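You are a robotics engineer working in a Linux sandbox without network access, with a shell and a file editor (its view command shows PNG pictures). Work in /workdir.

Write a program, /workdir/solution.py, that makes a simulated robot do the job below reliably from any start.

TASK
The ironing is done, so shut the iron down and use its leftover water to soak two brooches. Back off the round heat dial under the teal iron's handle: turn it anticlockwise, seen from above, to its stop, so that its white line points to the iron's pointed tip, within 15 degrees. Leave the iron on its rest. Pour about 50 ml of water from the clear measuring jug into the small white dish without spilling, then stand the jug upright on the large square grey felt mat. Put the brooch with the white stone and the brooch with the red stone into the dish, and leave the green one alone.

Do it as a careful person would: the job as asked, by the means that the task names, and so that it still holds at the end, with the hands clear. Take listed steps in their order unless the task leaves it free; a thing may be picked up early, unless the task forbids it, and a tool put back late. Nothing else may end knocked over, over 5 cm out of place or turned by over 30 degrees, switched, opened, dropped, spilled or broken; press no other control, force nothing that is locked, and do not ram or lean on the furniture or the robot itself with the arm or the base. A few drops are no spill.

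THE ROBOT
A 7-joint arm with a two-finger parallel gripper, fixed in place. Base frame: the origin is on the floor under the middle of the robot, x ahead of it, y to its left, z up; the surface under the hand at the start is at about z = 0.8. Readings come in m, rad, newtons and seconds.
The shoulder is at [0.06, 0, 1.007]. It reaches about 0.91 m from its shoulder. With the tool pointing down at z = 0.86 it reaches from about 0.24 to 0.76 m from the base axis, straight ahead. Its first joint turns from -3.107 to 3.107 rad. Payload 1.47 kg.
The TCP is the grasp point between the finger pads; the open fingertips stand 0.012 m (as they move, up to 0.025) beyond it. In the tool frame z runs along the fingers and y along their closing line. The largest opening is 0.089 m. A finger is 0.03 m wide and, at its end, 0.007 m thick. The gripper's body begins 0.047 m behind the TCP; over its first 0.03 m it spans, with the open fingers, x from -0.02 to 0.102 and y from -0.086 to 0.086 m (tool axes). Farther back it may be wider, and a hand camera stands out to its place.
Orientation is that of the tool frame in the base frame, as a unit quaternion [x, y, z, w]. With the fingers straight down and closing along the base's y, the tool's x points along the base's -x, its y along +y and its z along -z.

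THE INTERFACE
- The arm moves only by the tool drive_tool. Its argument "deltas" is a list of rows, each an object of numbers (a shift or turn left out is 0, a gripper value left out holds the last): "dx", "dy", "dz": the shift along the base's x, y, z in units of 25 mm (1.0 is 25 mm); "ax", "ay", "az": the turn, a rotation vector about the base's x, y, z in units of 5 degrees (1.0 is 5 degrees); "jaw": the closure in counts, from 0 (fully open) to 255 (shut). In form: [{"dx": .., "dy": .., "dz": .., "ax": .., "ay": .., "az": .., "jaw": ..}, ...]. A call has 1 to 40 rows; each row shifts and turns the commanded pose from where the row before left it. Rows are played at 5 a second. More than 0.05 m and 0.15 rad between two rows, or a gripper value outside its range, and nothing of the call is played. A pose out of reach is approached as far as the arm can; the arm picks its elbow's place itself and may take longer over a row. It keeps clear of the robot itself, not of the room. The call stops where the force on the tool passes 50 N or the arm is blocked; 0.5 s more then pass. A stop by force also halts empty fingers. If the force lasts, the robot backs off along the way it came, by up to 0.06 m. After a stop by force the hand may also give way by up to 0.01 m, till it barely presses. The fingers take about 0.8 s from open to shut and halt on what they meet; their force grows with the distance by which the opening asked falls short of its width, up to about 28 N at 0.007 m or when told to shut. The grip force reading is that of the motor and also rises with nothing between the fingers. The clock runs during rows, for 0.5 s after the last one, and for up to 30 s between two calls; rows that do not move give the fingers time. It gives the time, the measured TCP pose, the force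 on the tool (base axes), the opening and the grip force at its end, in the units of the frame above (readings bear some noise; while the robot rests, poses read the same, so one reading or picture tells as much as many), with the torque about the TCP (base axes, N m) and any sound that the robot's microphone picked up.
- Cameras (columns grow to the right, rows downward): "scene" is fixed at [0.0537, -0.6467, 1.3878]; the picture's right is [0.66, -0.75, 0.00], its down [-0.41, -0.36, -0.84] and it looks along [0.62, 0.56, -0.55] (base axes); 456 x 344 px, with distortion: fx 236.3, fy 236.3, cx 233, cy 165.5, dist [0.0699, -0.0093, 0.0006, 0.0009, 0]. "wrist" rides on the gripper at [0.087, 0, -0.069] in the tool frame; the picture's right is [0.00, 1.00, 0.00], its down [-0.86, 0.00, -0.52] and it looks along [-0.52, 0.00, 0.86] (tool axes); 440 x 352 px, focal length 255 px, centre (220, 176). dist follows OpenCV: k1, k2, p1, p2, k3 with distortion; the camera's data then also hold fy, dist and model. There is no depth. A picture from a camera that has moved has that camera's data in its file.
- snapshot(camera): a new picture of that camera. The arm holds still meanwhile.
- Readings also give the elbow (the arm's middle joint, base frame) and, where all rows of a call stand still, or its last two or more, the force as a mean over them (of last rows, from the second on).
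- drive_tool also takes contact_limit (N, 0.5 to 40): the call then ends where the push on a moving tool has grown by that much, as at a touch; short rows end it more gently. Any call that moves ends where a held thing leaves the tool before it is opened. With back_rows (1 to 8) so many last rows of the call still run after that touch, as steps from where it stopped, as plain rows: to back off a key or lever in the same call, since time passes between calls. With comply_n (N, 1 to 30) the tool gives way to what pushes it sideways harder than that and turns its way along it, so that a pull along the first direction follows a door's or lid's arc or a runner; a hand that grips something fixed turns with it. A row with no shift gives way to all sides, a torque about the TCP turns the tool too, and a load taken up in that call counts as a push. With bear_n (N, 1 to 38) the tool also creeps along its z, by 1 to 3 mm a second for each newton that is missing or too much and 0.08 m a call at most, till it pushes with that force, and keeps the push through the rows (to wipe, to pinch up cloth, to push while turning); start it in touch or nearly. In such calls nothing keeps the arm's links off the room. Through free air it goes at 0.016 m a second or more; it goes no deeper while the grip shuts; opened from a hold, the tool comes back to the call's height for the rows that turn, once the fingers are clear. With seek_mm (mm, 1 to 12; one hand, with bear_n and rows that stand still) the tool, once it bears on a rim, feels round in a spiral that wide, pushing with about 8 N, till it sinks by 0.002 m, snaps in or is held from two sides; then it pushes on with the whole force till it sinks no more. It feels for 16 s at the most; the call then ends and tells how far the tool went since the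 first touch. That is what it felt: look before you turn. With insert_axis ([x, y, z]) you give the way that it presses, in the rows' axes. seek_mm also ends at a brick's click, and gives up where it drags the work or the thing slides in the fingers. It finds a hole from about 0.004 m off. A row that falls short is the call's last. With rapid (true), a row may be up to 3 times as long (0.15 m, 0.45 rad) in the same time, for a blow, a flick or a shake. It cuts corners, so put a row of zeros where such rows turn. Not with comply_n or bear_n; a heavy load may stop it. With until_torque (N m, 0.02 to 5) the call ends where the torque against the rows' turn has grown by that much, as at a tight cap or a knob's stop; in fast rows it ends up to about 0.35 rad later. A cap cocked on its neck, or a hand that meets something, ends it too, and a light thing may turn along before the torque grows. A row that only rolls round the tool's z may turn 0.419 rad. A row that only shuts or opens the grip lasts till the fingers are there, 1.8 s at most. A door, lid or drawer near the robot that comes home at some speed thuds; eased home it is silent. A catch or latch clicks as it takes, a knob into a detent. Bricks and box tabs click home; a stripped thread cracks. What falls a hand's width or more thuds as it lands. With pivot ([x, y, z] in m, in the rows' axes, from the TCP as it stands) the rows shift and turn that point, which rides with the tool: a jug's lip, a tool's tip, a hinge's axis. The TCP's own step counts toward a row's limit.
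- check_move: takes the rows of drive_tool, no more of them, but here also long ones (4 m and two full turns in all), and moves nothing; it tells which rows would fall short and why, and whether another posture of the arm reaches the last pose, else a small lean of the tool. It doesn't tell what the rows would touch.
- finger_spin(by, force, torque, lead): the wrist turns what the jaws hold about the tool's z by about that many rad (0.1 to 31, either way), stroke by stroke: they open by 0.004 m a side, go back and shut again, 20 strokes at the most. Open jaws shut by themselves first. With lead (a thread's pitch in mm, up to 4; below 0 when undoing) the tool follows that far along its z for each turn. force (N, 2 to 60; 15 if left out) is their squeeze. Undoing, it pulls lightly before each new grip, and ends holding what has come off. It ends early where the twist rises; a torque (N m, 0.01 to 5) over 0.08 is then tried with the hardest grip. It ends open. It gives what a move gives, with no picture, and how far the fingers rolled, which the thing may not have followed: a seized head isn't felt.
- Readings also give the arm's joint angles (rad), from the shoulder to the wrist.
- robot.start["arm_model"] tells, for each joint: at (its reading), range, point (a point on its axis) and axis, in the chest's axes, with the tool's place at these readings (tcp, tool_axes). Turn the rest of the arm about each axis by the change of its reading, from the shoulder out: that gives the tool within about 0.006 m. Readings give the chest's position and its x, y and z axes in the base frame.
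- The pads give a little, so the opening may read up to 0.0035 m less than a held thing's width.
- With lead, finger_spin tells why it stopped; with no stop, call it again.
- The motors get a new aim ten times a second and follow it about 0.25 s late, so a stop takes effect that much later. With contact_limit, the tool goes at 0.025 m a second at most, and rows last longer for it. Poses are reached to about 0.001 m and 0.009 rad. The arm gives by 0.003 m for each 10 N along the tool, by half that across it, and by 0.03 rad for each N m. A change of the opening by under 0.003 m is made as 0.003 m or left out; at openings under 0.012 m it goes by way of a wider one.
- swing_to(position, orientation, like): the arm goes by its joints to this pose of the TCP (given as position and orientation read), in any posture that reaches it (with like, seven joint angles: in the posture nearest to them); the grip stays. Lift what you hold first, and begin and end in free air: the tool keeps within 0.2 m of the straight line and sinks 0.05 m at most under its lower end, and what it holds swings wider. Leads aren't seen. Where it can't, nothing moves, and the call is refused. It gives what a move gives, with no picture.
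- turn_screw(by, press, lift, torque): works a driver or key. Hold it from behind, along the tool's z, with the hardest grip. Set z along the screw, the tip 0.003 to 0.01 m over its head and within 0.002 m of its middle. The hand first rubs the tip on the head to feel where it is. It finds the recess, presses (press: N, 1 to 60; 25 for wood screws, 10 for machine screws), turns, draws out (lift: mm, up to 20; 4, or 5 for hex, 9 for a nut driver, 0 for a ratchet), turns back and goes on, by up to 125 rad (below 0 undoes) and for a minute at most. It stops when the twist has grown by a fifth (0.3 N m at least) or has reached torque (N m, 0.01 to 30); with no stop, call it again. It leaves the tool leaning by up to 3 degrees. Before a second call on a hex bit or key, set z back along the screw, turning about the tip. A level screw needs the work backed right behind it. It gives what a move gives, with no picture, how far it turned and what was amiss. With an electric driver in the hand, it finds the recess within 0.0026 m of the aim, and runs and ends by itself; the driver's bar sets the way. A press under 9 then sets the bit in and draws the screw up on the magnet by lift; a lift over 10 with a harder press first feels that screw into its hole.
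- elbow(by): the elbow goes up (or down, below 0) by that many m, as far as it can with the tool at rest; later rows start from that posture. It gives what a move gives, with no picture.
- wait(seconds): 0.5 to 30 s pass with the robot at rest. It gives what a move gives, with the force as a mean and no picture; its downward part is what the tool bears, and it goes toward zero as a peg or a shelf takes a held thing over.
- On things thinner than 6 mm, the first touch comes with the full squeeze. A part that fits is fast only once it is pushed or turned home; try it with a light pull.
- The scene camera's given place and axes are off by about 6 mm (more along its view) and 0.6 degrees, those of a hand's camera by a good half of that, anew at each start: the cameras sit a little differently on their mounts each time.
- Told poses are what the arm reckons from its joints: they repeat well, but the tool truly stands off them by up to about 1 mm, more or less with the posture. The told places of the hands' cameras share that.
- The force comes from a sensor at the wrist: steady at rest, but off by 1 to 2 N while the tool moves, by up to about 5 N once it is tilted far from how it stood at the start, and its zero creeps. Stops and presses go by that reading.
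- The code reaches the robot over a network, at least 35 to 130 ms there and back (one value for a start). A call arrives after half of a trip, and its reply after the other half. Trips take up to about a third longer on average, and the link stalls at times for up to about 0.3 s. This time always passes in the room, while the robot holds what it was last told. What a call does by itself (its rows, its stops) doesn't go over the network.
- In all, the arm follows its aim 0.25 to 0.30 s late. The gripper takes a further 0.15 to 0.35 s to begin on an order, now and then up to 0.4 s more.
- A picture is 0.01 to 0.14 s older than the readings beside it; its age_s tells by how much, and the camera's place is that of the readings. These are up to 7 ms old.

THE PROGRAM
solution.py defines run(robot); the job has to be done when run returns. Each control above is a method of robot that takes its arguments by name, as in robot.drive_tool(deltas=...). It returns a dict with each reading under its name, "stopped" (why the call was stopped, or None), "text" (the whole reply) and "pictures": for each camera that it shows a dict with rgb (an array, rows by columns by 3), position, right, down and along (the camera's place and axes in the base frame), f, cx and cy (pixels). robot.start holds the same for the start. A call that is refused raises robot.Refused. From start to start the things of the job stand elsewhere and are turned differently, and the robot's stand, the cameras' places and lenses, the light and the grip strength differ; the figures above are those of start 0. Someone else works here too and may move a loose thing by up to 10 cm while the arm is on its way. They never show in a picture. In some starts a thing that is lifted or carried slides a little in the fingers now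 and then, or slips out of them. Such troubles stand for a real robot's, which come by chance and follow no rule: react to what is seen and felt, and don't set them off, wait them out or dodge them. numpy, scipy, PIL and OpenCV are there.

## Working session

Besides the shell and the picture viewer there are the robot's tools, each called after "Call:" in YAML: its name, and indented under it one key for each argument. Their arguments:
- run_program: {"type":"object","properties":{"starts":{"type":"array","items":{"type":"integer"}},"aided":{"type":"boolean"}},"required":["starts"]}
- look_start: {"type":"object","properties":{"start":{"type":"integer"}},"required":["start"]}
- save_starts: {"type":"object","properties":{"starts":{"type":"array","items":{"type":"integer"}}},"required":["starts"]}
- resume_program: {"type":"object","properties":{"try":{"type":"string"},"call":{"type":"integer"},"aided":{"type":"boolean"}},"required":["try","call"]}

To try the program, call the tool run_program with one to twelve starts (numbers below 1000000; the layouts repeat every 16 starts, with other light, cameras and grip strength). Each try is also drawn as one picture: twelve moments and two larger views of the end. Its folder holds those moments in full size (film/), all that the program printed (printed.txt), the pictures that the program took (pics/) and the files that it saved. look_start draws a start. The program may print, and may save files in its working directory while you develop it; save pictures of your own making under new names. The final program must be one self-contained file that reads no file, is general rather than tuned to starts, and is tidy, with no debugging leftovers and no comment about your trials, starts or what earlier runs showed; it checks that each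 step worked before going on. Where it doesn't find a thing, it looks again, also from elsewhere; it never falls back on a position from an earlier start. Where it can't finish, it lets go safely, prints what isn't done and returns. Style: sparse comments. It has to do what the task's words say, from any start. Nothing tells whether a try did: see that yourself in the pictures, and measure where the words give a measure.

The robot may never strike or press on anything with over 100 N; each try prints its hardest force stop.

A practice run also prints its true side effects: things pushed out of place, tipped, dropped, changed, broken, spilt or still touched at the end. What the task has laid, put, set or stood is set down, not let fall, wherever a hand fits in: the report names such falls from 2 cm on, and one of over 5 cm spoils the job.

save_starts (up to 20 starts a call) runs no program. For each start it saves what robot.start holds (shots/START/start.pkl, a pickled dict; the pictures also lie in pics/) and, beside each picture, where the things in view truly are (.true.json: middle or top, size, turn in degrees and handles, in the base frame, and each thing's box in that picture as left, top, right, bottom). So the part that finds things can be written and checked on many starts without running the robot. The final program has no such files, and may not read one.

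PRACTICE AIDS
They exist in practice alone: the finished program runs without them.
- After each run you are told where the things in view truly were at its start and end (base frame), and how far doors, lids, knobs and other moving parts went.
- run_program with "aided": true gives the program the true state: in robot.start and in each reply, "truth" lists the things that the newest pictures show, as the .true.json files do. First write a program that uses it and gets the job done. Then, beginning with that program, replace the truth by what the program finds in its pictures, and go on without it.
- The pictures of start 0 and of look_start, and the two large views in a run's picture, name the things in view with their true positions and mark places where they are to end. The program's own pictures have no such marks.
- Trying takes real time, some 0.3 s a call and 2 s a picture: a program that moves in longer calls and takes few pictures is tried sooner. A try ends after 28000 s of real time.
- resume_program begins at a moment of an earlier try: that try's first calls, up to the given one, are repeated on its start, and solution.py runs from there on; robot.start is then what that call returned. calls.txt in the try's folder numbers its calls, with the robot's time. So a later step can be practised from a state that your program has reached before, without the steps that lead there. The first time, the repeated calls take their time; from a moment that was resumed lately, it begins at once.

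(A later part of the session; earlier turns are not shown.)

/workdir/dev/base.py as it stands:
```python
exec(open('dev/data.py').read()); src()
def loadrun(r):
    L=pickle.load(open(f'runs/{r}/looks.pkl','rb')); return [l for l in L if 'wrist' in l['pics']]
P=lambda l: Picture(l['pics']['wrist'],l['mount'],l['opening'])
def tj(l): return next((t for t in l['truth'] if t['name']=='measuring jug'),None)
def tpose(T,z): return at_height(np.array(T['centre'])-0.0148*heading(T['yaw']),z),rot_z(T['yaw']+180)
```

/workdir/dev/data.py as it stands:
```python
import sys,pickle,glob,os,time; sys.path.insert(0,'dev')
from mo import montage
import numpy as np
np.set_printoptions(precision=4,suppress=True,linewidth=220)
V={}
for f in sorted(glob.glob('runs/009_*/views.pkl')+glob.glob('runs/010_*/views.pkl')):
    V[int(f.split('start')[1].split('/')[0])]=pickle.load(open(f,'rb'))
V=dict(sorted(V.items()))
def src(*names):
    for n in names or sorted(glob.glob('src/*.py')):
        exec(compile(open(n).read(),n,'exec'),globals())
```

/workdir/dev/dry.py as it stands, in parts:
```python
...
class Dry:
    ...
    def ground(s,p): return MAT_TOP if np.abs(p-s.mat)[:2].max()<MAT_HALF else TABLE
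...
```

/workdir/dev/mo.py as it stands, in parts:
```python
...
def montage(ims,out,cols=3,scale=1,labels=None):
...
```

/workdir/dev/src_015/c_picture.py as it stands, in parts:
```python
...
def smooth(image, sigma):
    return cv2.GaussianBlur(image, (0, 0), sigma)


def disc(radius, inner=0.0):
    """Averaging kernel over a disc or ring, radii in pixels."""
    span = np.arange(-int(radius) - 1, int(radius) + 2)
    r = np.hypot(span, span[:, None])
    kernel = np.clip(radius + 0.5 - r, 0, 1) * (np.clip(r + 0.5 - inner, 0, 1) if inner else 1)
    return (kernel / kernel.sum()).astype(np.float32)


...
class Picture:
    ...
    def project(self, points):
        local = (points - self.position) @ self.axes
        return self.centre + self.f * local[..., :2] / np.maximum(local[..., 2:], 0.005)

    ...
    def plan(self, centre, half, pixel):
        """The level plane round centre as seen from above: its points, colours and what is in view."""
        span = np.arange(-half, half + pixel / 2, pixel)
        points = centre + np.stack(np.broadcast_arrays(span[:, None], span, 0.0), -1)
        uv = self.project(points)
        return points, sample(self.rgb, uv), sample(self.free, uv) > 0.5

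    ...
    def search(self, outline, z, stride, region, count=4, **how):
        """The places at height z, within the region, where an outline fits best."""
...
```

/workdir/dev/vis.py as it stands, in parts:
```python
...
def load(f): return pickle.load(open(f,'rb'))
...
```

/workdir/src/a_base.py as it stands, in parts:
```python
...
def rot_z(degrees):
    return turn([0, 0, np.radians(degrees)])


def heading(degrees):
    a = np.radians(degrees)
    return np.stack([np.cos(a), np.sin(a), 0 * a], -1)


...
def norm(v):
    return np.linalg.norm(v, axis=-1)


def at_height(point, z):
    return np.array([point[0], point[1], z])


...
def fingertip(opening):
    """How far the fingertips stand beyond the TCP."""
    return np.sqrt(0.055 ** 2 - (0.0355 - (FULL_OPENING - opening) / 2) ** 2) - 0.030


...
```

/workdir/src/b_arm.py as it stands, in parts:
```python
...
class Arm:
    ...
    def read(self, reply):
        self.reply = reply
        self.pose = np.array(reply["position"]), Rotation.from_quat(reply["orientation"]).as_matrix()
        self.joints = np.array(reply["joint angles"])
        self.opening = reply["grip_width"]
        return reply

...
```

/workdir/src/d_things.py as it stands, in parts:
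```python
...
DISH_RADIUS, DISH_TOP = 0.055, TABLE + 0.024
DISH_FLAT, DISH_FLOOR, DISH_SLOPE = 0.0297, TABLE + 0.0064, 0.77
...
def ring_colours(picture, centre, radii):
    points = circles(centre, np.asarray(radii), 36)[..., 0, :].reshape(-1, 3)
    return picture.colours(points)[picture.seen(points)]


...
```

```bash
cd /workdir; grep -l "held thing left" runs/*/log.txt | while read f; do echo $f; grep -B3 "held thing left" $f | cut -c1-200; done
```

```text
runs/016_start21/log.txt
131   260  > lay_in_dish
131   260   > face_dish fn fn
132   260    - way_to ([0.2662 0.2583 0.844 ], R(x>51,z[0. 0. 1.])) = [30: ..([0.2662 0.2583 0.844 ], R(x>51,z[0. 0. 1.]))] [0.0s]
133   263      drive_tool 30 [0.4464 0.1259 0.8668] F [-0.2  0.2 -0.5] T [-0.02 -0.04  0.  ] w=0.0 22.5 stopped in row 13: the held thing left the tool; the commanded pose is 
runs/017_start32/log.txt
135   272  > lay_in_dish
135   272   > face_dish fn fn
136   272    - way_to ([ 0.2686 -0.1242  0.844 ], R(x>-31,z[0. 0. 1.])) = [31: ..([ 0.2686 -0.1242  0.844 ], R(x>-31,z[0. 0. 1.]))] [0.0s]
137   274      drive_tool 31 [0.4898 0.0253 0.8659] F [-0.2  0.3  0.3] T [-0.04 -0.02  0.01] w=0.0 18.1 stopped in row 10: the held thing left the tool; the commanded pose is 
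runs/017_start33/log.txt
136   266  > lay_in_dish
136   266   > face_dish fn fn
137   266    - way_to ([0.2622 0.3218 0.844 ], R(x>58,z[0. 0. 1.])) = [31: ..([0.2622 0.3218 0.844 ], R(x>58,z[0. 0. 1.]))] [0.0s]
138   269      drive_tool 31 [0.4512 0.1752 0.8661] F [ 0.2 -0.1 -0.2] T [0.   0.01 0.01] w=0.0 22.6 stopped in row 12: the held thing left the tool; the commanded pose is 
runs/017_start45/log.txt
105   210  > lay_in_dish
105   210   > face_dish fn fn
106   210    - way_to ([ 0.3281 -0.0546  0.844 ], R(x>-12,z[0. 0. 1.])) = [32: ..([ 0.3281 -0.0546  0.844 ], R(x>-12,z[0. 0. 1.]))] [0.0s]
107   214      drive_tool 32 [ 0.4801 -0.0113  0.8666] F [-0.6  0.2 -0.1] T [-0.02 -0.09 -0.01] w=0.0 23.0 stopped in row 17: the held thing left the tool; the commanded pose is 
runs/018_start55/log.txt
117   231  > lay_in_dish
117   231   > face_dish fn fn
118   231    - way_to ([0.2565 0.11   0.844 ], R(x>29,z[0.12 0.07 0.99])) = [40: ..([0.2565 0.11   0.844 ], R(x>29,z[0.12 0.07 0.99]))] [0.0s]
119   234      drive_tool 40 [0.5963 0.0833 0.8665] F [ 0.2 -0.3 -0.5] T [0.05 0.05 0.01] w=0.0 22.3 stopped in row 13: the held thing left the tool; the commanded pose is 
runs/019_start68/log.txt
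117   238  > lay_in_dish
117   238   > face_dish fn fn
118   238    - way_to ([0.4414 0.2023 0.844 ], R(x>28,z[0. 0. 1.])) 0.012 = [27: ..([0.4414 0.2023 0.844 ], R(x>28,z[0. 0. 1.]))] [0.0s]
119   242      drive_tool 27 [0.5724 0.1101 0.8697] F [-0.5  0.4  0.3] T [-0.07 -0.09 -0.04] w=0.0 21.7 stopped in row 13: the held thing left the tool; the commanded pose is 
--
137   268      TRUTH: brooch [0.441 0.203 0.846] yaw=-73.0 tilt=9
137   268    - find_dish <pic 137> fn = ([0.4414 0.2012 0.824 ], 1.718) [0.1s]
137   268   < face_dish = <pic 137> [0.2s]
138   270     drive_tool 3 [0.431  0.1956 0.8656] F [-0.5  0.  -0.2] T [-0.03 -0.07 -0.03] w=0.0 21.8 stopped in row 3: the held thing left the tool; the commanded pose is  
--
151   290  > lay_in_dish
151   290   > face_dish fn fn
152   290    - way_to ([0.4421 0.2015 0.844 ], R(x>28,z[0. 0. 1.])) 0.012 = [17: ..([0.4421 0.2015 0.844 ], R(x>28,z[0. 0. 1.]))] [0.0s]
153   293      drive_tool 17 [0.4479 0.1945 0.8721] F [-0.1  0.   0.2] T [-0.01 -0.03 -0.04] w=0.0 17.1 stopped in row 14: the held thing left the tool; the commanded pose is 
runs/019_start70/log.txt
183   353  > lay_in_dish
183   353   > face_dish fn fn
184   353    - way_to ([0.2552 0.2976 0.844 ], R(x>57,z[0. 0. 1.])) 0.012 = [31: ..([0.2552 0.2976 0.844 ], R(x>57,z[0. 0. 1.]))] [0.0s]
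185   356      drive_tool 31 [0.4061 0.1841 0.87  ] F [0.9 0.2 0.1] T [0.   0.12 0.  ] w=0.0 22.6 stopped in row 15: the held thing left the tool; the commanded pose is 
runs/019_start73/log.txt
116   238  > lay_in_dish
116   238   > face_dish fn fn
117   238    - way_to ([0.2775 0.2949 0.844 ], R(x>84,z[0. 0. 1.])) 0.012 = [40: ..([0.2775 0.2949 0.844 ], R(x>84,z[0. 0. 1.]))] [0.0s]
118   241      drive_tool 40 [0.6028 0.1225 0.8699] F [ 0.6  1.2 -1.4] T [-0.12 -0.01 -0.05] w=0.0 22.6 stopped in row 12: the held thing left the tool; the commanded pose is 
runs/019_start77/log.txt
152   297    - find_dish <pic 152> fn = ([ 0.3263 -0.0551  0.824 ], 1.831) [0.1s]
152   297   < face_dish = <pic 152> [0.2s]
153   299     drive_tool 3 [ 0.323  -0.0672  0.8657] F [-0.3 -0.7 -0.1] T [ 0.1  -0.04  0.  ] w=0.0289 27.8  
154   301     drive_tool 13 [ 0.3233 -0.0666  0.8469] F [-0.2 -0.9  0. ] T [ 0.14 -0.03 -0.01] w=0.0 22.6 stopped in row 10: the held thing left the tool; the commanded pose is 
--
167   321  > lay_in_dish
167   321   > face_dish fn fn
168   321    - way_to ([ 0.3262 -0.0549  0.844 ], R(x>48,z[0. 0. 1.])) 0.012 = [21: ..([ 0.3262 -0.0549  0.844 ], R(x>48,z[0. 0. 1.]))] [0.0s]
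169   324      drive_tool 21 [ 0.3945 -0.0045  0.8697] F [ 0.1 -0.2 -0.5] T [0.04 0.02 0.01] w=0.0 23.3 stopped in row 12: the held thing left the tool; the commanded pose is 
runs/020_start80/log.txt
160   300   > face_dish fn fn
161   300    - way_to ([ 0.2678 -0.1248  0.844 ], R(x>29,z[ 0.12 -0.07  0.99])) 0.012 = [51: ..([ 0.2678 -0.1248  0.844 ], R(x>29,z[ 0.12 -0.07  0.99]))] [0.4s]
162   306      drive_tool 26 [ 0.5142 -0.0553  0.8901] F [-0.4 -0.5  0.5] T [ 0.07 -0.04  0.  ] w=0.0315 27.9  
163   312      drive_tool 25 [ 0.2708 -0.1266  0.8712] F [-0.4 -0.3  0.1] T [ 0.05 -0.05 -0.01] w=0.0 19.8 stopped in row 25: the held thing left the tool; the commanded pose is 
runs/020_start82/log.txt
130   269  > lay_in_dish
130   269   > face_dish fn fn
131   269    - way_to ([0.3471 0.317  0.844 ], R(x>78,z[0. 0. 1.])) 0.012 = [35: ..([0.3471 0.317  0.844 ], R(x>78,z[0. 0. 1.]))] [0.0s]
132   275      drive_tool 35 [0.3916 0.285  0.872 ] F [0.1 0.4 1.1] T [-0.13  0.01 -0.01] w=0.0 20.8 stopped in row 26: the held thing left the tool; the commanded pose is 
--
188   371   > face_dish fn fn
189   371    - way_to ([0.3469 0.3159 0.844 ], R(x>77,z[0. 0. 1.])) 0.012 = [49: ..([0.3469 0.3159 0.844 ], R(x>77,z[0. 0. 1.]))] [0.2s]
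190   377      drive_tool 25 [0.4126 0.0944 0.8707] F [-0.3  0.1  0.6] T [-0.02 -0.01 -0.01] w=0.0308 27.9  
191   380      drive_tool 24 [0.3561 0.2862 0.8728] F [-0.2  0.3  1. ] T [-0.09 -0.03 -0.03] w=0.0 23.6 stopped in row 15: the held thing left the tool; the commanded pose is 
runs/020_start85/log.txt
121   249   > face_dish fn fn
122   249    - way_to ([0.267  0.2556 0.844 ], R(x>111,z[0. 0. 1.])) 0.012 = [44: ..([0.267  0.2556 0.844 ], R(x>111,z[0. 0. 1.]))] [0.0s]
123   255      drive_tool 22 [0.4876 0.1479 0.8706] F [-1.2 -1.9  0.3] T [ 0.25 -0.16  0.  ] w=0.0316 21.1  
124   258      drive_tool 22 [0.3112 0.2343 0.8723] F [-0.2 -1.1  0.7] T [ 0.11 -0.04 -0.02] w=0.0 17.2 stopped in row 12: the held thing left the tool; the commanded pose is 
runs/020_start86/log.txt
150   284     drive_tool 13 [0.5228 0.0958 0.838 ] F [ 0.7 -0.3  1.3] T [0.04 0.09 0.02] w=0.0461 0.2 stopped in row 7: the force on the tool changed by as much as was aske 
151   285     drive_tool 2 [0.5227 0.096  0.839 ] F [ 0.5 -0.2  0.6] T [0.02 0.08 0.03] w=0.0461 0.0  
152   287     drive_tool 2 [0.5228 0.0958 0.8414] F [-0.53 -0.3   2.77] T [0.07 0.16 0.05] w=0.03 28.2  
153   288     drive_tool 7 [0.5234 0.0963 0.8629] F [ 0.4 -0.3  1. ] T [0.04 0.07 0.03] w=0.0 18.7 stopped in row 6: the held thing left the tool; the commanded pose is  
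--
162   302     drive_tool 13 [0.5239 0.0978 0.8378] F [ 0.4 -0.3  1.7] T [0.05 0.08 0.03] w=0.0456 0.1 stopped in row 8: the force on the tool changed by as much as was aske 
163   303     drive_tool 2 [0.5237 0.0976 0.8391] F [ 0.6 -0.2  0.6] T [0.03 0.09 0.02] w=0.0456 0.0  
164   304     drive_tool 2 [0.5244 0.0982 0.8418] F [-0.48 -0.27  3.17] T [-0.06  0.13  0.  ] w=0.03 27.6  
165   306     drive_tool 8 [0.5241 0.0978 0.8607] F [ 0.4 -0.1  0.6] T [0.01 0.07 0.01] w=0.0 22.6 stopped in row 6: the held thing left the tool; the commanded pose is  
--
177   321     drive_tool 13 [0.5284 0.0867 0.838 ] F [ 0.6 -0.2  1.3] T [0.03 0.11 0.01] w=0.0456 0.1 stopped in row 9: the force on the tool changed by as much as was aske 
178   322     drive_tool 2 [0.5282 0.0867 0.8391] F [ 0.4 -0.1  0.6] T [0.   0.06 0.01] w=0.0456 0.3  
179   324     drive_tool 2 [0.5288 0.0869 0.8417] F [-0.39 -0.2   2.89] T [0.05 0.14 0.03] w=0.03 27.5  
180   326     drive_tool 7 [0.5282 0.0865 0.8624] F [ 0.6 -0.1  0.8] T [0.02 0.1  0.01] w=0.0 22.8 stopped in row 6: the held thing left the tool; the commanded pose is  
runs/020_start87/log.txt
135   255  > lay_in_dish
135   255   > face_dish fn fn
136   255    - way_to ([0.2559 0.1094 0.844 ], R(x>176,z[0. 0. 1.])) 0.012 = [63: ..([0.2559 0.1094 0.844 ], R(x>176,z[0. 0. 1.]))] [0.0s]
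137   261      drive_tool 32 [0.4082 0.1057 0.8691] F [ 0.4  0.  -1. ] T [0.04 0.05 0.01] w=0.0 17.5 stopped in row 29: the held thing left the tool; the commanded pose is 
```

```bash
cd /workdir; cat > dev/grips.py <<'E'
import re,sys,glob,pickle,numpy as np
exec(open('dev/base.py').read())
for r in sys.argv[1:]:
  for d in sorted(glob.glob('runs/'+r+'*')):
    start,R=pickle.load(open(d+'/replies.pkl','rb'))
    L=open(d+'/log.txt').read().split('\n')
    opt=None; 
    for i,l in enumerate(L):
        m=re.search(r'< reach_over = \((\S+), (\S+), \[(.*?)\]',l)
        if m: opt=(float(m.group(1)),float(m.group(2)),np.array([float(x) for x in m.group(3).split()]))
        m=re.match(r'\s*(\d+)\s+\d+\s+drive_tool 2 ',l)
        if m and opt and R[int(m.group(1))-1][1]['deltas'][0].get('jaw')==255:
            n=int(m.group(1)); rep=R[n-1][2]; prev=R[n-2][2]; touch=R[n-3][2]
            T=None
            for k in range(n-1,0,-1):
                if R[k][0]=='snapshot': T=R[k][2].get('truth'); break
            p=np.array(rep['position']); ax=Rotation.from_quat(rep['orientation']).as_matrix()
            bs=[np.array(t['centre']) for t in (T or []) if 'brooch' in t['name']]
            b=min(bs,key=lambda b:norm(b-p)) if bs else p*0
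            low=p+ax@[-0.015*np.clip(opt[1]/12,-1,1),0,fingertip(0.03)]
            rel=(b-low)@rot_z(opt[0])*1e3
            nxt=R[n][2]
            slip=''
            for k in range(n,min(n+12,len(R))):
                if R[k][2] and R[k][2].get('stopped') and 'left the tool' in R[k][2]['stopped']: slip=f'SLIP+{k-n}'; break
                if R[k][0]=='drive_tool' and R[k][1]['deltas'][0].get('jaw') is not None: break
            print(d[5:],n,f'yaw {opt[0]:6.0f} lean {opt[1]:3.0f} off {1e3*opt[2]@heading(opt[0]):3.0f} b {b[:2]} rel {np.round(rel[:2],1)} lowz {1e3*(low[2]-b[2]+.005):.1f} dz {1e3*(p[2]-prev["position"][2]):.1f} dF {rep["mean force"][2]-prev["wrist_force"][2]:.1f} w {rep["grip_width"]} {nxt["grip_width"]} {slip}')
E
python3 dev/grips.py 018 019 020
```

```text
018_start49 135 yaw      9 lean   0 off   0 b [0.687 0.103] rel [-1.4 -1.3] lowz 0.3 dz -0.3 dF -0.0 w 0.0313 0.0313 
018_start49 153 yaw     15 lean   0 off   0 b [0.517 0.123] rel [-1.5 -0.7] lowz 0.7 dz 0.0 dF 0.1 w 0.0304 0.0304 
018_start50 114 yaw      9 lean   0 off   0 b [0.651 0.09 ] rel [-1.4 -0.6] lowz 0.5 dz -0.1 dF 0.1 w 0.0317 0.0317 
018_start50 131 yaw     14 lean   0 off   0 b [0.481 0.11 ] rel [-1.5 -0.6] lowz 0.7 dz 0.0 dF 0.1 w 0.0308 0.0308 
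018_start51 116 yaw     -1 lean   0 off   0 b [ 0.662 -0.01 ] rel [-0.2 -0.3] lowz 0.4 dz 0.0 dF 0.1 w 0.032 0.032 
018_start51 133 yaw      2 lean   0 off   0 b [0.492 0.01 ] rel [-0.8 -0.9] lowz 0.6 dz 0.0 dF 0.1 w 0.032 0.032 
018_start52 120 yaw      4 lean   0 off   0 b [0.662 0.04 ] rel [-1.6 -0.3] lowz -0.9 dz -0.1 dF 0.0 w 0.0316 0.0316 
018_start52 137 yaw      8 lean   0 off   0 b [0.492 0.06 ] rel [-1.8 -0.4] lowz -0.3 dz 0.1 dF 0.2 w 0.0316 0.0316 
018_start53 116 yaw      4 lean   0 off   0 b [0.705 0.04 ] rel [-1.3 -1.1] lowz 0.8 dz 0.0 dF -0.1 w 0.0316 0.0316 
018_start53 134 yaw      7 lean   0 off   0 b [0.535 0.06 ] rel [-1.6 -1. ] lowz 0.6 dz 0.1 dF 0.2 w 0.0316 0.0316 
018_start54 174 yaw      7 lean   0 off   0 b [0.687 0.075] rel [-0.5 -0.8] lowz 0.6 dz 1.4 dF 0.1 w 0.0315 0.0315 
018_start54 193 yaw     11 lean   0 off   0 b [0.517 0.095] rel [-1.  -0.6] lowz 0.0 dz -0.3 dF -0.1 w 0.0312 0.0312 
018_start55 116 yaw      7 lean   0 off   0 b [0.687 0.074] rel [-0.3 -1.2] lowz 0.3 dz -0.1 dF -0.0 w 0.0317 0.0317 SLIP+2
018_start55 121 yaw      7 lean   0 off   0 b [0.517 0.094] rel [-77.5  20.4] lowz 29.8 dz 0.0 dF 0.0 w 0.0 0.0 
018_start55 133 yaw      8 lean   0 off   0 b [0.63  0.077] rel [-0.4 -1.1] lowz 0.7 dz -0.1 dF -0.1 w 0.0317 0.0317 
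018_start55 150 yaw     12 lean   0 off   0 b [0.517 0.094] rel [-0.9 -0.8] lowz 0.5 dz -0.1 dF 0.1 w 0.0 0.0454 
018_start55 167 yaw      2 lean   0 off   0 b [0.489 0.017] rel [ 0.5 -0.2] lowz 0.4 dz 0.1 dF 0.1 w 0.032 0.032 
018_start56 114 yaw      7 lean   0 off   0 b [0.687 0.073] rel [-0.3  1.1] lowz 1.2 dz 0.5 dF 0.3 w 0.0315 0.0315 
018_start56 131 yaw     11 lean   0 off   0 b [0.517 0.093] rel [0.  1.2] lowz 0.8 dz -0.2 dF 0.1 w 0.0312 0.0312 
018_start57 175 yaw      8 lean   0 off   0 b [0.666 0.09 ] rel [ 0.2 -0.1] lowz 0.6 dz 0.0 dF 0.1 w 0.0316 0.0316 
018_start57 192 yaw     14 lean   0 off   0 b [0.496 0.11 ] rel [-0.6 -0.8] lowz 0.7 dz 0.0 dF 0.0 w 0.0308 0.0308 
018_start58 133 yaw      4 lean   0 off   0 b [0.652 0.04 ] rel [-2.   0.6] lowz 1.4 dz -0.1 dF 0.2 w 0.0315 0.0315 
018_start58 150 yaw      8 lean   0 off   0 b [0.482 0.06 ] rel [-2.2 -0.1] lowz 1.3 dz 0.1 dF 0.3 w 0.0315 0.0315 
019_start64 166 yaw      3 lean   0 off   0 b [0.713 0.04 ] rel [ 0.1 -0.7] lowz 0.6 dz 0.1 dF -0.0 w 0.0317 0.0317 
019_start64 184 yaw      7 lean   0 off   0 b [0.543 0.06 ] rel [-0.  -0.5] lowz 0.7 dz 0.0 dF 0.0 w 0.0 0.0461 
019_start64 197 yaw     -2 lean   0 off   0 b [ 0.524 -0.016] rel [ 0.8 -0. ] lowz 0.5 dz -0.1 dF 0.1 w 0.032 0.032 
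019_start67 147 yaw     -1 lean   0 off   0 b [ 0.662 -0.01 ] rel [-2.4 -0.6] lowz 0.2 dz -0.3 dF 0.0 w 0.0319 0.0319 
019_start67 164 yaw      1 lean   0 off   0 b [0.492 0.01 ] rel [-1.8 -1.4] lowz 0.6 dz -0.3 dF 0.0 w 0.0 0.0456 
019_start67 177 yaw     -9 lean   0 off   0 b [ 0.493 -0.07 ] rel [-1.5 -1.5] lowz 0.9 dz 0.1 dF 0.1 w 0.0316 0.0316 
019_start68 116 yaw      4 lean  12 off  -7 b [0.662 0.04 ] rel [ 4.7 -0.9] lowz 0.9 dz 0.0 dF 0.0 w 0.0316 0.0316 SLIP+2
019_start68 121 yaw      4 lean  12 off  -7 b [0.492 0.06 ] rel [-73.9 -42.8] lowz 30.3 dz 0.0 dF -0.1 w 0.0 0.0 
019_start68 133 yaw      9 lean  12 off  -7 b [0.599 0.086] rel [ 4.5 -0.2] lowz 2.9 dz 2.1 dF 1.8 w 0.03 0.0289 SLIP+4
019_start68 140 yaw      9 lean  12 off  -7 b [0.441 0.203] rel [20.   8.9] lowz -2.7 dz 0.0 dF -0.2 w 0.0 0.0 
019_start68 150 yaw      8 lean  12 off  -7 b [0.492 0.06 ] rel [ 5.2 -0.9] lowz 2.6 dz 1.7 dF 2.2 w 0.0297 0.0289 SLIP+2
019_start68 155 yaw      8 lean  12 off  -7 b [0.445 0.194] rel [6.3 2.8] lowz 36.9 dz 0.0 dF 0.1 w 0.0 0.0 
019_start70 164 yaw     97 lean   0 off   0 b [0.687 0.075] rel [-0.4  1. ] lowz 1.1 dz -0.1 dF 0.1 w 0.0312 0.0312 
019_start70 182 yaw     11 lean  12 off  -7 b [0.517 0.095] rel [5.9 0.2] lowz 2.1 dz 0.9 dF 1.3 w 0.0304 0.0293 SLIP+2
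019_start70 187 yaw     11 lean  12 off  -7 b [0.517 0.095] rel [ 100.4 -106.1] lowz 30.7 dz 0.1 dF 0.1 w 0.0 0.0 
019_start70 199 yaw    153 lean   0 off   0 b [0.435 0.161] rel [1.  0.8] lowz 1.6 dz 0.2 dF 0.4 w 0.0319 0.0319 
019_start71 132 yaw      7 lean   0 off   0 b [0.687 0.074] rel [-0.9 -0.3] lowz 1.2 dz -0.1 dF 0.0 w 0.0 0.0456 
019_start71 149 yaw      3 lean   0 off   0 b [0.648 0.034] rel [-1.3 -1.6] lowz 1.0 dz 0.1 dF 0.1 w 0.0316 0.0316 
019_start71 166 yaw     11 lean   0 off   0 b [0.517 0.094] rel [-1.7 -1.5] lowz 0.8 dz -0.1 dF 0.2 w 0.0313 0.0313 
019_start73 115 yaw      8 lean  24 off  -6 b [0.666 0.09 ] rel [4.6 0.3] lowz 1.9 dz 1.4 dF 1.6 w 0.0296 0.0292 SLIP+2
019_start73 120 yaw      8 lean  24 off  -6 b [0.666 0.09 ] rel [ 61.4 -40.5] lowz 29.4 dz 0.0 dF -0.0 w 0.0 0.0 
019_start73 132 yaw    -80 lean   0 off   0 b [0.631 0.103] rel [0.4 1.2] lowz 0.5 dz -0.1 dF 0.1 w 0.0315 0.0315 
019_start73 150 yaw    -16 lean  24 off  -6 b [0.496 0.11 ] rel [5.5 1.7] lowz 0.8 dz -0.3 dF 0.0 w 0.0304 0.0304 
019_start75 148 yaw      6 lean   0 off   0 b [0.687 0.07 ] rel [-0.   0.5] lowz 1.2 dz -0.2 dF 0.1 w 0.0316 0.0316 
019_start75 165 yaw     11 lean   0 off   0 b [0.517 0.09 ] rel [-0.6  0.1] lowz 1.2 dz 0.0 dF 0.2 w 0.0313 0.0313 
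019_start76 167 yaw      2 lean   0 off   0 b [0.687 0.027] rel [-0.8 -0.1] lowz 0.7 dz -0.1 dF 0.0 w 0.0 0.046 
019_start76 182 yaw    -24 lean   0 off   0 b [0.62  0.056] rel [-0.7 -0.2] lowz 0.7 dz -0.1 dF -0.1 w 0.0319 0.0319 
019_start76 199 yaw      6 lean   0 off   0 b [0.517 0.047] rel [-1.2 -0.3] lowz 0.5 dz 0.1 dF 0.0 w 0.0317 0.0317 
019_start77 148 yaw      4 lean  12 off  -7 b [0.654 0.04 ] rel [5.2 0.4] lowz 2.0 dz 1.5 dF 1.3 w 0.0308 0.0289 SLIP+5
019_start77 166 yaw      8 lean  12 off  -7 b [0.484 0.06 ] rel [ 6.1 -0. ] lowz 1.8 dz 1.3 dF 1.5 w 0.0304 0.0293 SLIP+2
019_start77 171 yaw      8 lean  12 off  -7 b [ 0.315 -0.062] rel [-78.  -41.8] lowz 34.5 dz 0.0 dF -0.0 w 0.0 0.0 
019_start77 183 yaw      2 lean   0 off   0 b [0.427 0.015] rel [-0.5  0.7] lowz 0.6 dz 0.4 dF 0.2 w 0.032 0.032 
019_start78 162 yaw    -27 lean   0 off   0 b [0.713 0.04 ] rel [-0.3  1. ] lowz 2.3 dz -0.1 dF 0.0 w 0.0313 0.0313 
019_start78 181 yaw    -23 lean  24 off  -6 b [0.543 0.06 ] rel [5.1 0.7] lowz 1.8 dz 0.0 dF -0.0 w 0.0304 0.0304 
019_start79 172 yaw     -1 lean   0 off   0 b [ 0.72 -0.01] rel [-0.6  0.9] lowz 1.2 dz 0.0 dF -0.1 w 0.032 0.032 
019_start79 189 yaw      1 lean   0 off   0 b [0.55 0.01] rel [-0.5 -0.1] lowz 1.3 dz -0.1 dF 0.1 w 0.032 0.032 
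019_start91 147 yaw      6 lean   0 off   0 b [0.687 0.07 ] rel [-1.3 -0.5] lowz -0.1 dz -0.1 dF 0.2 w 0.0316 0.0316 
019_start91 164 yaw     11 lean   0 off   0 b [0.517 0.09 ] rel [-1.1 -0.6] lowz -0.4 dz -0.1 dF -0.2 w 0.0312 0.0312 
020_start80 146 yaw      3 lean   6 off  -5 b [0.713 0.04 ] rel [4.8 0.4] lowz 0.4 dz 0.0 dF 0.0 w 0.0 0.0456 
020_start80 159 yaw      1 lean   6 off  -5 b [0.779 0.019] rel [ 4.1 -0.1] lowz 0.8 dz 0.7 dF 0.5 w 0.0315 0.0315 SLIP+3
020_start80 165 yaw      1 lean   6 off  -5 b [0.543 0.06 ] rel [283.8 180.2] lowz 34.4 dz 0.0 dF 0.1 w 0.0 0.0 
020_start80 224 yaw      7 lean   6 off  -5 b [0.543 0.06 ] rel [4.6 0.7] lowz 0.8 dz 0.6 dF 0.7 w 0.0315 0.0315 
020_start81 114 yaw      9 lean  12 off  -4 b [0.687 0.103] rel [ 2.7 -0.8] lowz -0.0 dz 0.8 dF 0.5 w 0.0317 0.0317 
020_start81 132 yaw     15 lean  12 off  -4 b [0.517 0.123] rel [ 2.7 -0.1] lowz 0.4 dz 0.9 dF 0.6 w 0.0304 0.0304 
020_start82 129 yaw      9 lean  24 off  -3 b [0.651 0.09 ] rel [ 2.1 -1.1] lowz 1.6 dz 1.9 dF 1.5 w 0.0304 0.0292 SLIP+2
020_start82 134 yaw      9 lean  24 off  -3 b [0.481 0.11 ] rel [  63.9 -183.5] lowz 31.2 dz 0.0 dF 0.0 w 0.0 0.0 
020_start82 152 yaw    -21 lean  24 off  -3 b [0.422 0.293] rel [ 2.1 -1.1] lowz 0.5 dz 0.2 dF 0.5 w 0.032 0.032 
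020_start82 170 yaw    -16 lean  24 off  -3 b [0.481 0.11 ] rel [ 3.3 -1.1] lowz -0.1 dz 0.2 dF -0.2 w 0.0 0.0464 
020_start82 187 yaw    -23 lean  24 off  -3 b [0.468 0.05 ] rel [ 3.  -1.2] lowz 0.2 dz 0.5 dF 0.6 w 0.0308 0.0308 SLIP+3
020_start82 193 yaw    -23 lean  24 off  -3 b [0.468 0.05 ] rel [ 194.8 -170.5] lowz 32.2 dz -0.1 dF 0.1 w 0.0 0.0 
020_start84 101 yaw      4 lean  12 off  -4 b [0.662 0.04 ] rel [1.7 0.3] lowz 0.5 dz 0.5 dF 0.5 w 0.0315 0.0315 
020_start84 118 yaw      8 lean  12 off  -4 b [0.492 0.06 ] rel [2.1 0.1] lowz 0.3 dz 0.2 dF 0.1 w 0.0315 0.0315 
020_start85 120 yaw      3 lean  24 off  -3 b [0.705 0.04 ] rel [0.7 2. ] lowz 0.6 dz 0.5 dF 0.3 w 0.0316 0.0316 SLIP+3
020_start85 126 yaw      3 lean  24 off  -3 b [0.535 0.06 ] rel [ 213.5 -182.8] lowz 31.8 dz 0.0 dF -0.0 w 0.0 0.0 
020_start85 164 yaw    -23 lean  24 off  -3 b [0.535 0.06 ] rel [0.1 0.7] lowz 0.8 dz 0.8 dF 0.3 w 0.0308 0.0308 
020_start86 121 yaw      7 lean  12 off  -4 b [0.687 0.075] rel [4.4 0.1] lowz 0.1 dz 0.1 dF -0.0 w 0.0 0.0461 
020_start86 134 yaw     -2 lean  12 off  -4 b [ 0.71  -0.022] rel [3.4 0.9] lowz 0.1 dz 0.6 dF 0.5 w 0.0317 0.0317 
020_start86 152 yaw     12 lean  12 off  -4 b [0.517 0.095] rel [3.6 0.4] lowz 2.1 dz 2.4 dF 2.2 w 0.03 0.0 SLIP+0
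020_start86 155 yaw     12 lean  12 off  -4 b [0.517 0.095] rel [ 3.2 -0.1] lowz 24.0 dz 0.0 dF 0.0 w 0.0 0.0 
020_start86 164 yaw     12 lean  12 off  -4 b [0.519 0.097] rel [ 4. -0.] lowz 2.5 dz 2.7 dF 2.6 w 0.03 0.0 SLIP+0
020_start86 167 yaw     12 lean  12 off  -4 b [0.519 0.097] rel [4.6 0.4] lowz 21.5 dz 0.0 dF -0.0 w 0.0 0.0 
020_start86 179 yaw     10 lean  12 off  -4 b [0.523 0.086] rel [3.6 0.2] lowz 2.4 dz 2.6 dF 2.3 w 0.03 0.0 SLIP+0
020_start86 182 yaw     10 lean  12 off  -4 b [0.523 0.086] rel [4.4 0.4] lowz 23.1 dz 0.0 dF -0.1 w 0.0 0.0 
020_start86 194 yaw     12 lean  12 off  -4 b [0.528 0.101] rel [3.  0.3] lowz -0.1 dz 0.4 dF 0.5 w 0.0317 0.0317 
020_start87 103 yaw      7 lean  12 off  -4 b [0.687 0.074] rel [4.  0.5] lowz -0.7 dz 0.1 dF 0.1 w 0.0 0.0465 
020_start87 116 yaw      9 lean  12 off  -4 b [0.626 0.092] rel [2.7 0.1] lowz -0.3 dz 0.4 dF 0.5 w 0.032 0.032 
020_start87 134 yaw     11 lean  12 off  -4 b [0.517 0.094] rel [ 4.4 -0. ] lowz -0.1 dz 0.5 dF 0.3 w 0.0312 0.0312 SLIP+2
020_start87 139 yaw     11 lean  12 off  -4 b [0.517 0.094] rel [107.4 -23.9] lowz 29.8 dz 0.0 dF -0.0 w 0.0 0.0 
020_start88 136 yaw      7 lean   0 off   0 b [0.687 0.073] rel [-0.7  0.5] lowz 0.6 dz 0.0 dF 0.0 w 0.0315 0.0315 
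020_start88 153 yaw     11 lean   0 off   0 b [0.517 0.093] rel [-0.4  0.3] lowz 0.5 dz -0.2 dF -0.0 w 0.0313 0.0313 
020_start89 124 yaw      8 lean   0 off   0 b [0.666 0.09 ] rel [-1.3  1.1] lowz 0.4 dz -0.2 dF -0.1 w 0.0315 0.0315 
020_start89 141 yaw     14 lean   0 off   0 b [0.496 0.11 ] rel [-1.8  0.3] lowz 0.4 dz 0.0 dF -0.2 w 0.0309 0.0309 
020_start90 118 yaw      4 lean   0 off   0 b [0.652 0.04 ] rel [ 0.7 -0.2] lowz 0.5 dz 0.0 dF 0.0 w 0.0316 0.0316 
020_start90 135 yaw      8 lean   0 off   0 b [0.482 0.06 ] rel [1.4 0.4] lowz 0.2 dz -0.2 dF -0.1 w 0.0316 0.0316 
020_start92 103 yaw      2 lean   0 off   0 b [0.687 0.027] rel [-3.1  0.7] lowz 0.6 dz -0.1 dF 0.2 w 0.032 0.032 
020_start92 120 yaw      6 lean   0 off   0 b [0.517 0.047] rel [-3.3  0.7] lowz 1.0 dz 0.0 dF -0.2 w 0.0316 0.0316 
```

```bash
cd /workdir; cat > /tmp/t1.py <<'E'
exec(open('dev/base.py').read())
ims=[];labs=[]
for r,ns in (('020_start80',(167,169,171)),('020_start87',(143,147,149,151,165)),('020_start85',(128,130,132,134,138,140,142,156))):
    L=loadrun(r); b={'80':[0.265,-0.121,0.813],'87':[0.396,0.105,0.805],'85':[0.333,0.237,0.805]}[r[-2:]]
    for l in L:
        if l['n'] in ns:
            p=P(l); pts,rgb,seen=p.plan(np.array(b),0.05,0.0005)
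            ims.append(np.clip(rgb[::-1,::-1],0,255).astype(np.uint8)); labs.append(f"{r[-2:]}:{l['n']}")
            g=lambda c:((c[:,0]+c[:,1])/2-c[:,2])/(c.mean(1)+10)
            a,o=ring_colours(p,np.array(b),[0.003,0.006,0.009,0.012]),ring_colours(p,np.array(b),[0.022,0.026])
            if len(a) and len(o): print(labs[-1],np.percentile(g(a),[10,50,90]).round(2),np.percentile(g(o),[10,50,90]).round(2),np.median(a,0),np.median(o,0))
montage(ims,'out/a.png',8,1.0,labs)
ims=[];labs=[]
for d in sorted(glob.glob('runs/01[89]_*')+glob.glob('runs/020_*')):
    L=loadrun(d[5:]); p=P(L[0]); pts,rgb,seen=p.plan(np.array([0.36,0.1,0.8]),0.1,0.001)
    ims.append(np.clip(rgb[::-1,::-1],0,255).astype(np.uint8)); c=rgb[seen]; labs.append(f"{d[-2:]} {np.median(g(c)):.2f}")
montage(ims,'out/b.png',9,0.9,labs)
E
python3 /tmp/t1.py
```

```text
80:167 [0.47 0.51 0.53] [-0.03 -0.02 -0.01] [108.1953  86.8945  50.8086] [128.7896 135.5142 135.8159]
80:169 [0.39 0.5  0.52] [-0.02 -0.02 -0.01] [128.7979 105.6265  63.0107] [131.0898 138.6562 138.0254]
80:171 [0.46 0.51 0.52] [-0.02 -0.02 -0.  ] [119.5039  96.374   56.8564] [127.9272 133.7637 133.4248]
87:143 [0.48 0.51 0.55] [0.08 0.11 0.14] [102.1543  80.6084  47.6509] [83.2314 76.002  68.8164]
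87:147 [0.47 0.51 0.55] [0.08 0.1  0.16] [106.4219  84.4736  49.5088] [80.5352 74.832  68.3477]
87:149 [0.45 0.51 0.54] [0.07 0.1  0.16] [122.4663  96.5312  57.2495] [91.2148 84.0112 78.4551]
87:151 [0.48 0.52 0.55] [0.08 0.11 0.15] [117.6621  94.207   54.1685] [84.9092 77.3491 71.2954]
87:165 [0.48 0.53 0.55] [0.08 0.11 0.16] [110.8057  87.9917  50.2329] [82.127  75.2812 68.5996]
85:128 [0.51 0.55 0.58] [0.1  0.16 0.19] [130.1821 101.6973  57.542 ] [87.2095 77.3062 67.2871]
85:130 [0.42 0.54 0.58] [0.09 0.16 0.19] [125.0732 100.1592  56.918 ] [83.5762 74.2173 63.1079]
85:132 [0.17 0.54 0.57] [0.08 0.16 0.2 ] [138.6631 109.8535  62.5259] [93.0508 83.3516 72.2339]
85:134 [0.5  0.56 0.59] [0.09 0.15 0.18] [112.5615  86.5254  47.6504] [79.8018 72.957  63.4751]
85:138 [0.52 0.55 0.58] [0.09 0.16 0.19] [121.0391  92.8784  52.127 ] [82.1758 74.3682 65.5264]
85:140 [0.53 0.57 0.61] [0.09 0.16 0.18] [113.3491  86.9453  46.3311] [73.0806 65.2959 58.1562]
85:142 [0.55 0.58 0.6 ] [0.11 0.17 0.22] [105.7046  81.001   43.2051] [66.3081 59.1572 50.0068]
85:156 [0.55 0.58 0.6 ] [0.13 0.16 0.19] [110.0098  84.7656  44.75  ] [66.8174 58.8237 50.4375]
```

View /workdir/out/a.png

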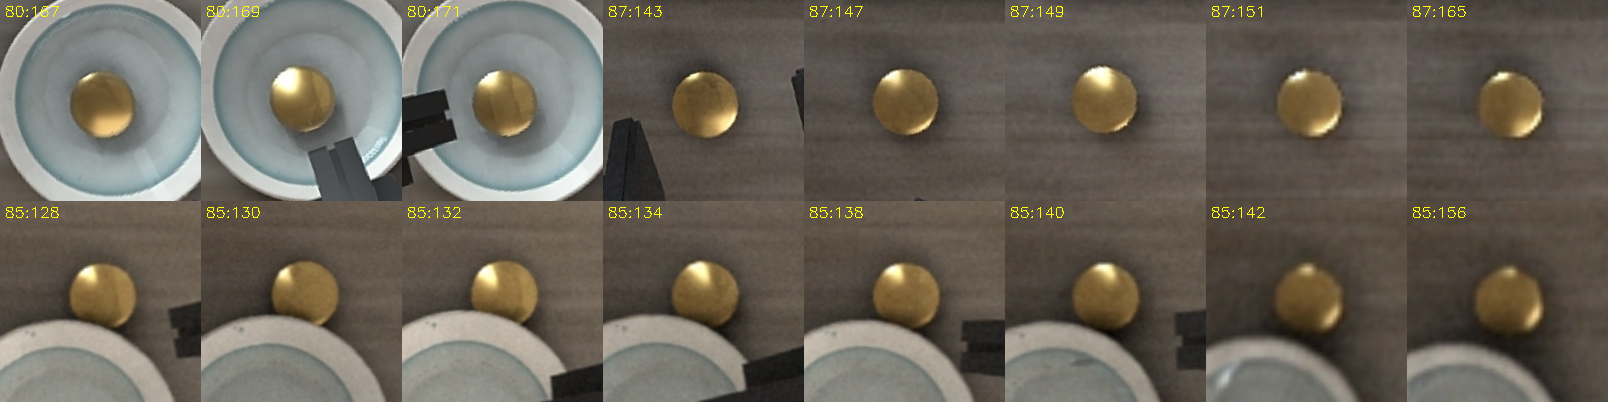

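View /workdir/out/b.png

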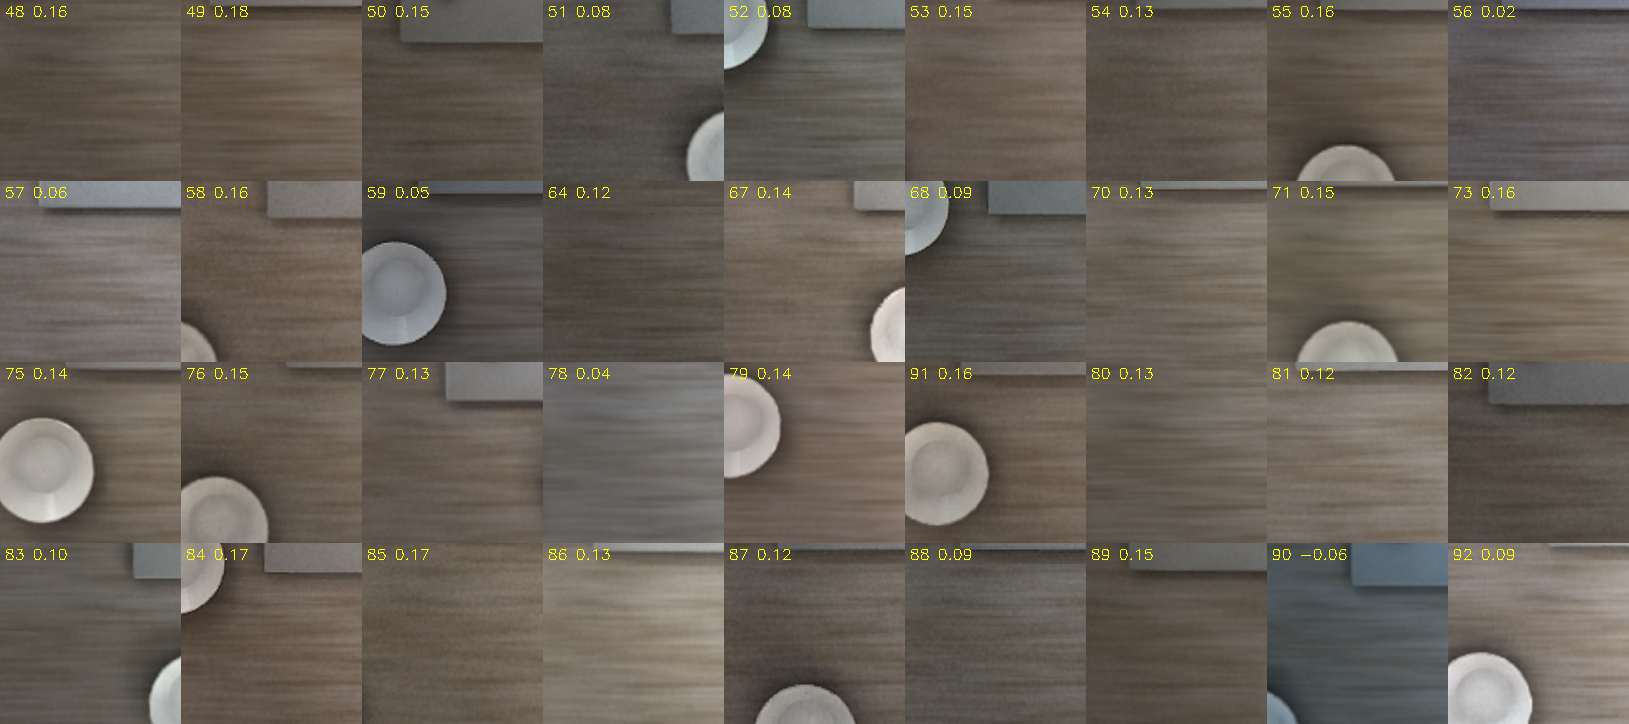

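```bash
cd /workdir; cat > /tmp/t2.py <<'E'
exec(open('dev/base.py').read())
import re
ims=[];labs=[]
def gilding(rgb): return (rgb[...,:2].min(-1)-rgb[...,2])/(rgb.mean(-1)+10)
for d in sorted(glob.glob('runs/01[89]_*')+glob.glob('runs/020_*')):
    txt=open(d+'/log.txt').read().split('\n'); L={l['n']:l for l in loadrun(d[5:])}
    want=None
    for l in txt:
        m=re.search(r'> dish_shows (\d)',l)
        if m: want=int(m.group(1)); k=0
        if '< dish_shows' in l: want=None
        m=re.search(r'find_dish <pic (\d+)> fn = \(\[(.*?)\]',l)
        if m and want and k<2:
            k+=1
            p=P(L[int(m.group(1))]); dish=np.array([float(x) for x in m.group(2).split()])
            pts,rgb,seen=p.plan(at_height(dish,DISH_FLOOR+0.006),0.06,0.0008)
            inside=seen&(norm((p.ground(p.project(pts),DISH_TOP)-dish)[...,:2])<0.052)
            g=gilding(smooth(rgb,0.8)); m_=(g>np.median(g[inside])+0.08)&inside
            c=cv2.morphologyEx(m_.astype(np.uint8),cv2.MORPH_CLOSE,(disc(12)>0).astype(np.uint8))
            im=np.clip(rgb,0,255).astype(np.uint8); im2=im.copy(); im2[c>0]=(255,0,0); im2[m_]=(255,255,0); im2[~inside]//=3
            ims.append(np.vstack([im[::-1,::-1],im2[::-1,::-1]])); labs.append(f"{d[-2:]}:{m.group(1)} w{want} {c.sum()*0.64/804:.2f}")
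print(labs)
montage(ims[:48],'out/a.png',12,1.0,labs[:48]); montage(ims[48:],'out/b.png',12,1.0,labs[48:])
E
python3 /tmp/t2.py
```

```text
['49:145 w1 1.07', '49:163 w2 2.22', '50:123 w1 1.08', '50:140 w2 2.28', '51:125 w1 1.70', '51:142 w2 3.35', '52:129 w1 1.82', '52:146 w2 3.25', '53:126 w1 1.05', '53:143 w2 2.19', '54:184 w1 1.09', '54:202 w2 2.25', '55:142 w1 1.09', '55:177 w2 2.30', '56:123 w1 1.88', '56:140 w2 3.27', '57:184 w1 1.14', '57:201 w2 2.37', '58:142 w1 1.05', '58:159 w2 2.24', '64:176 w1 1.14', '64:206 w2 2.32', '67:156 w1 1.10', '67:186 w2 2.22', '68:142 w1 1.64', '68:157 w2 2.23', '68:159 w2 2.04', '70:174 w1 1.11', '70:208 w2 2.33', '71:158 w1 1.12', '71:176 w2 2.33', '73:142 w1 1.09', '73:160 w2 2.16', '75:157 w1 1.06', '75:174 w2 2.21', '76:191 w1 1.08', '76:208 w2 2.27', '77:158 w1 1.03', '77:193 w2 2.17', '78:172 w1 1.22', '78:191 w2 2.33', '79:181 w1 1.05', '79:198 w2 2.20', '91:156 w1 1.03', '91:173 w2 2.18', '80:167 w1 1.20', '80:169 w1 1.20', '80:234 w2 1.85', '80:236 w2 1.92', '81:124 w1 1.08', '81:142 w2 2.31', '82:136 w1 0.00', '82:138 w1 0.00', '82:162 w1 1.08', '82:195 w2 2.19', '84:110 w1 1.04', '84:128 w2 2.20', '85:128 w1 0.00', '85:130 w1 0.00', '85:174 w2 1.04', '85:176 w2 1.05', '86:144 w1 1.13', '86:204 w2 2.35', '87:126 w1 1.08', '88:145 w1 2.00', '88:162 w2 3.41', '89:133 w1 1.07', '89:150 w2 2.23', '90:127 w1 1.26', '90:144 w2 2.44', '92:112 w1 1.10', '92:130 w2 2.30']
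```

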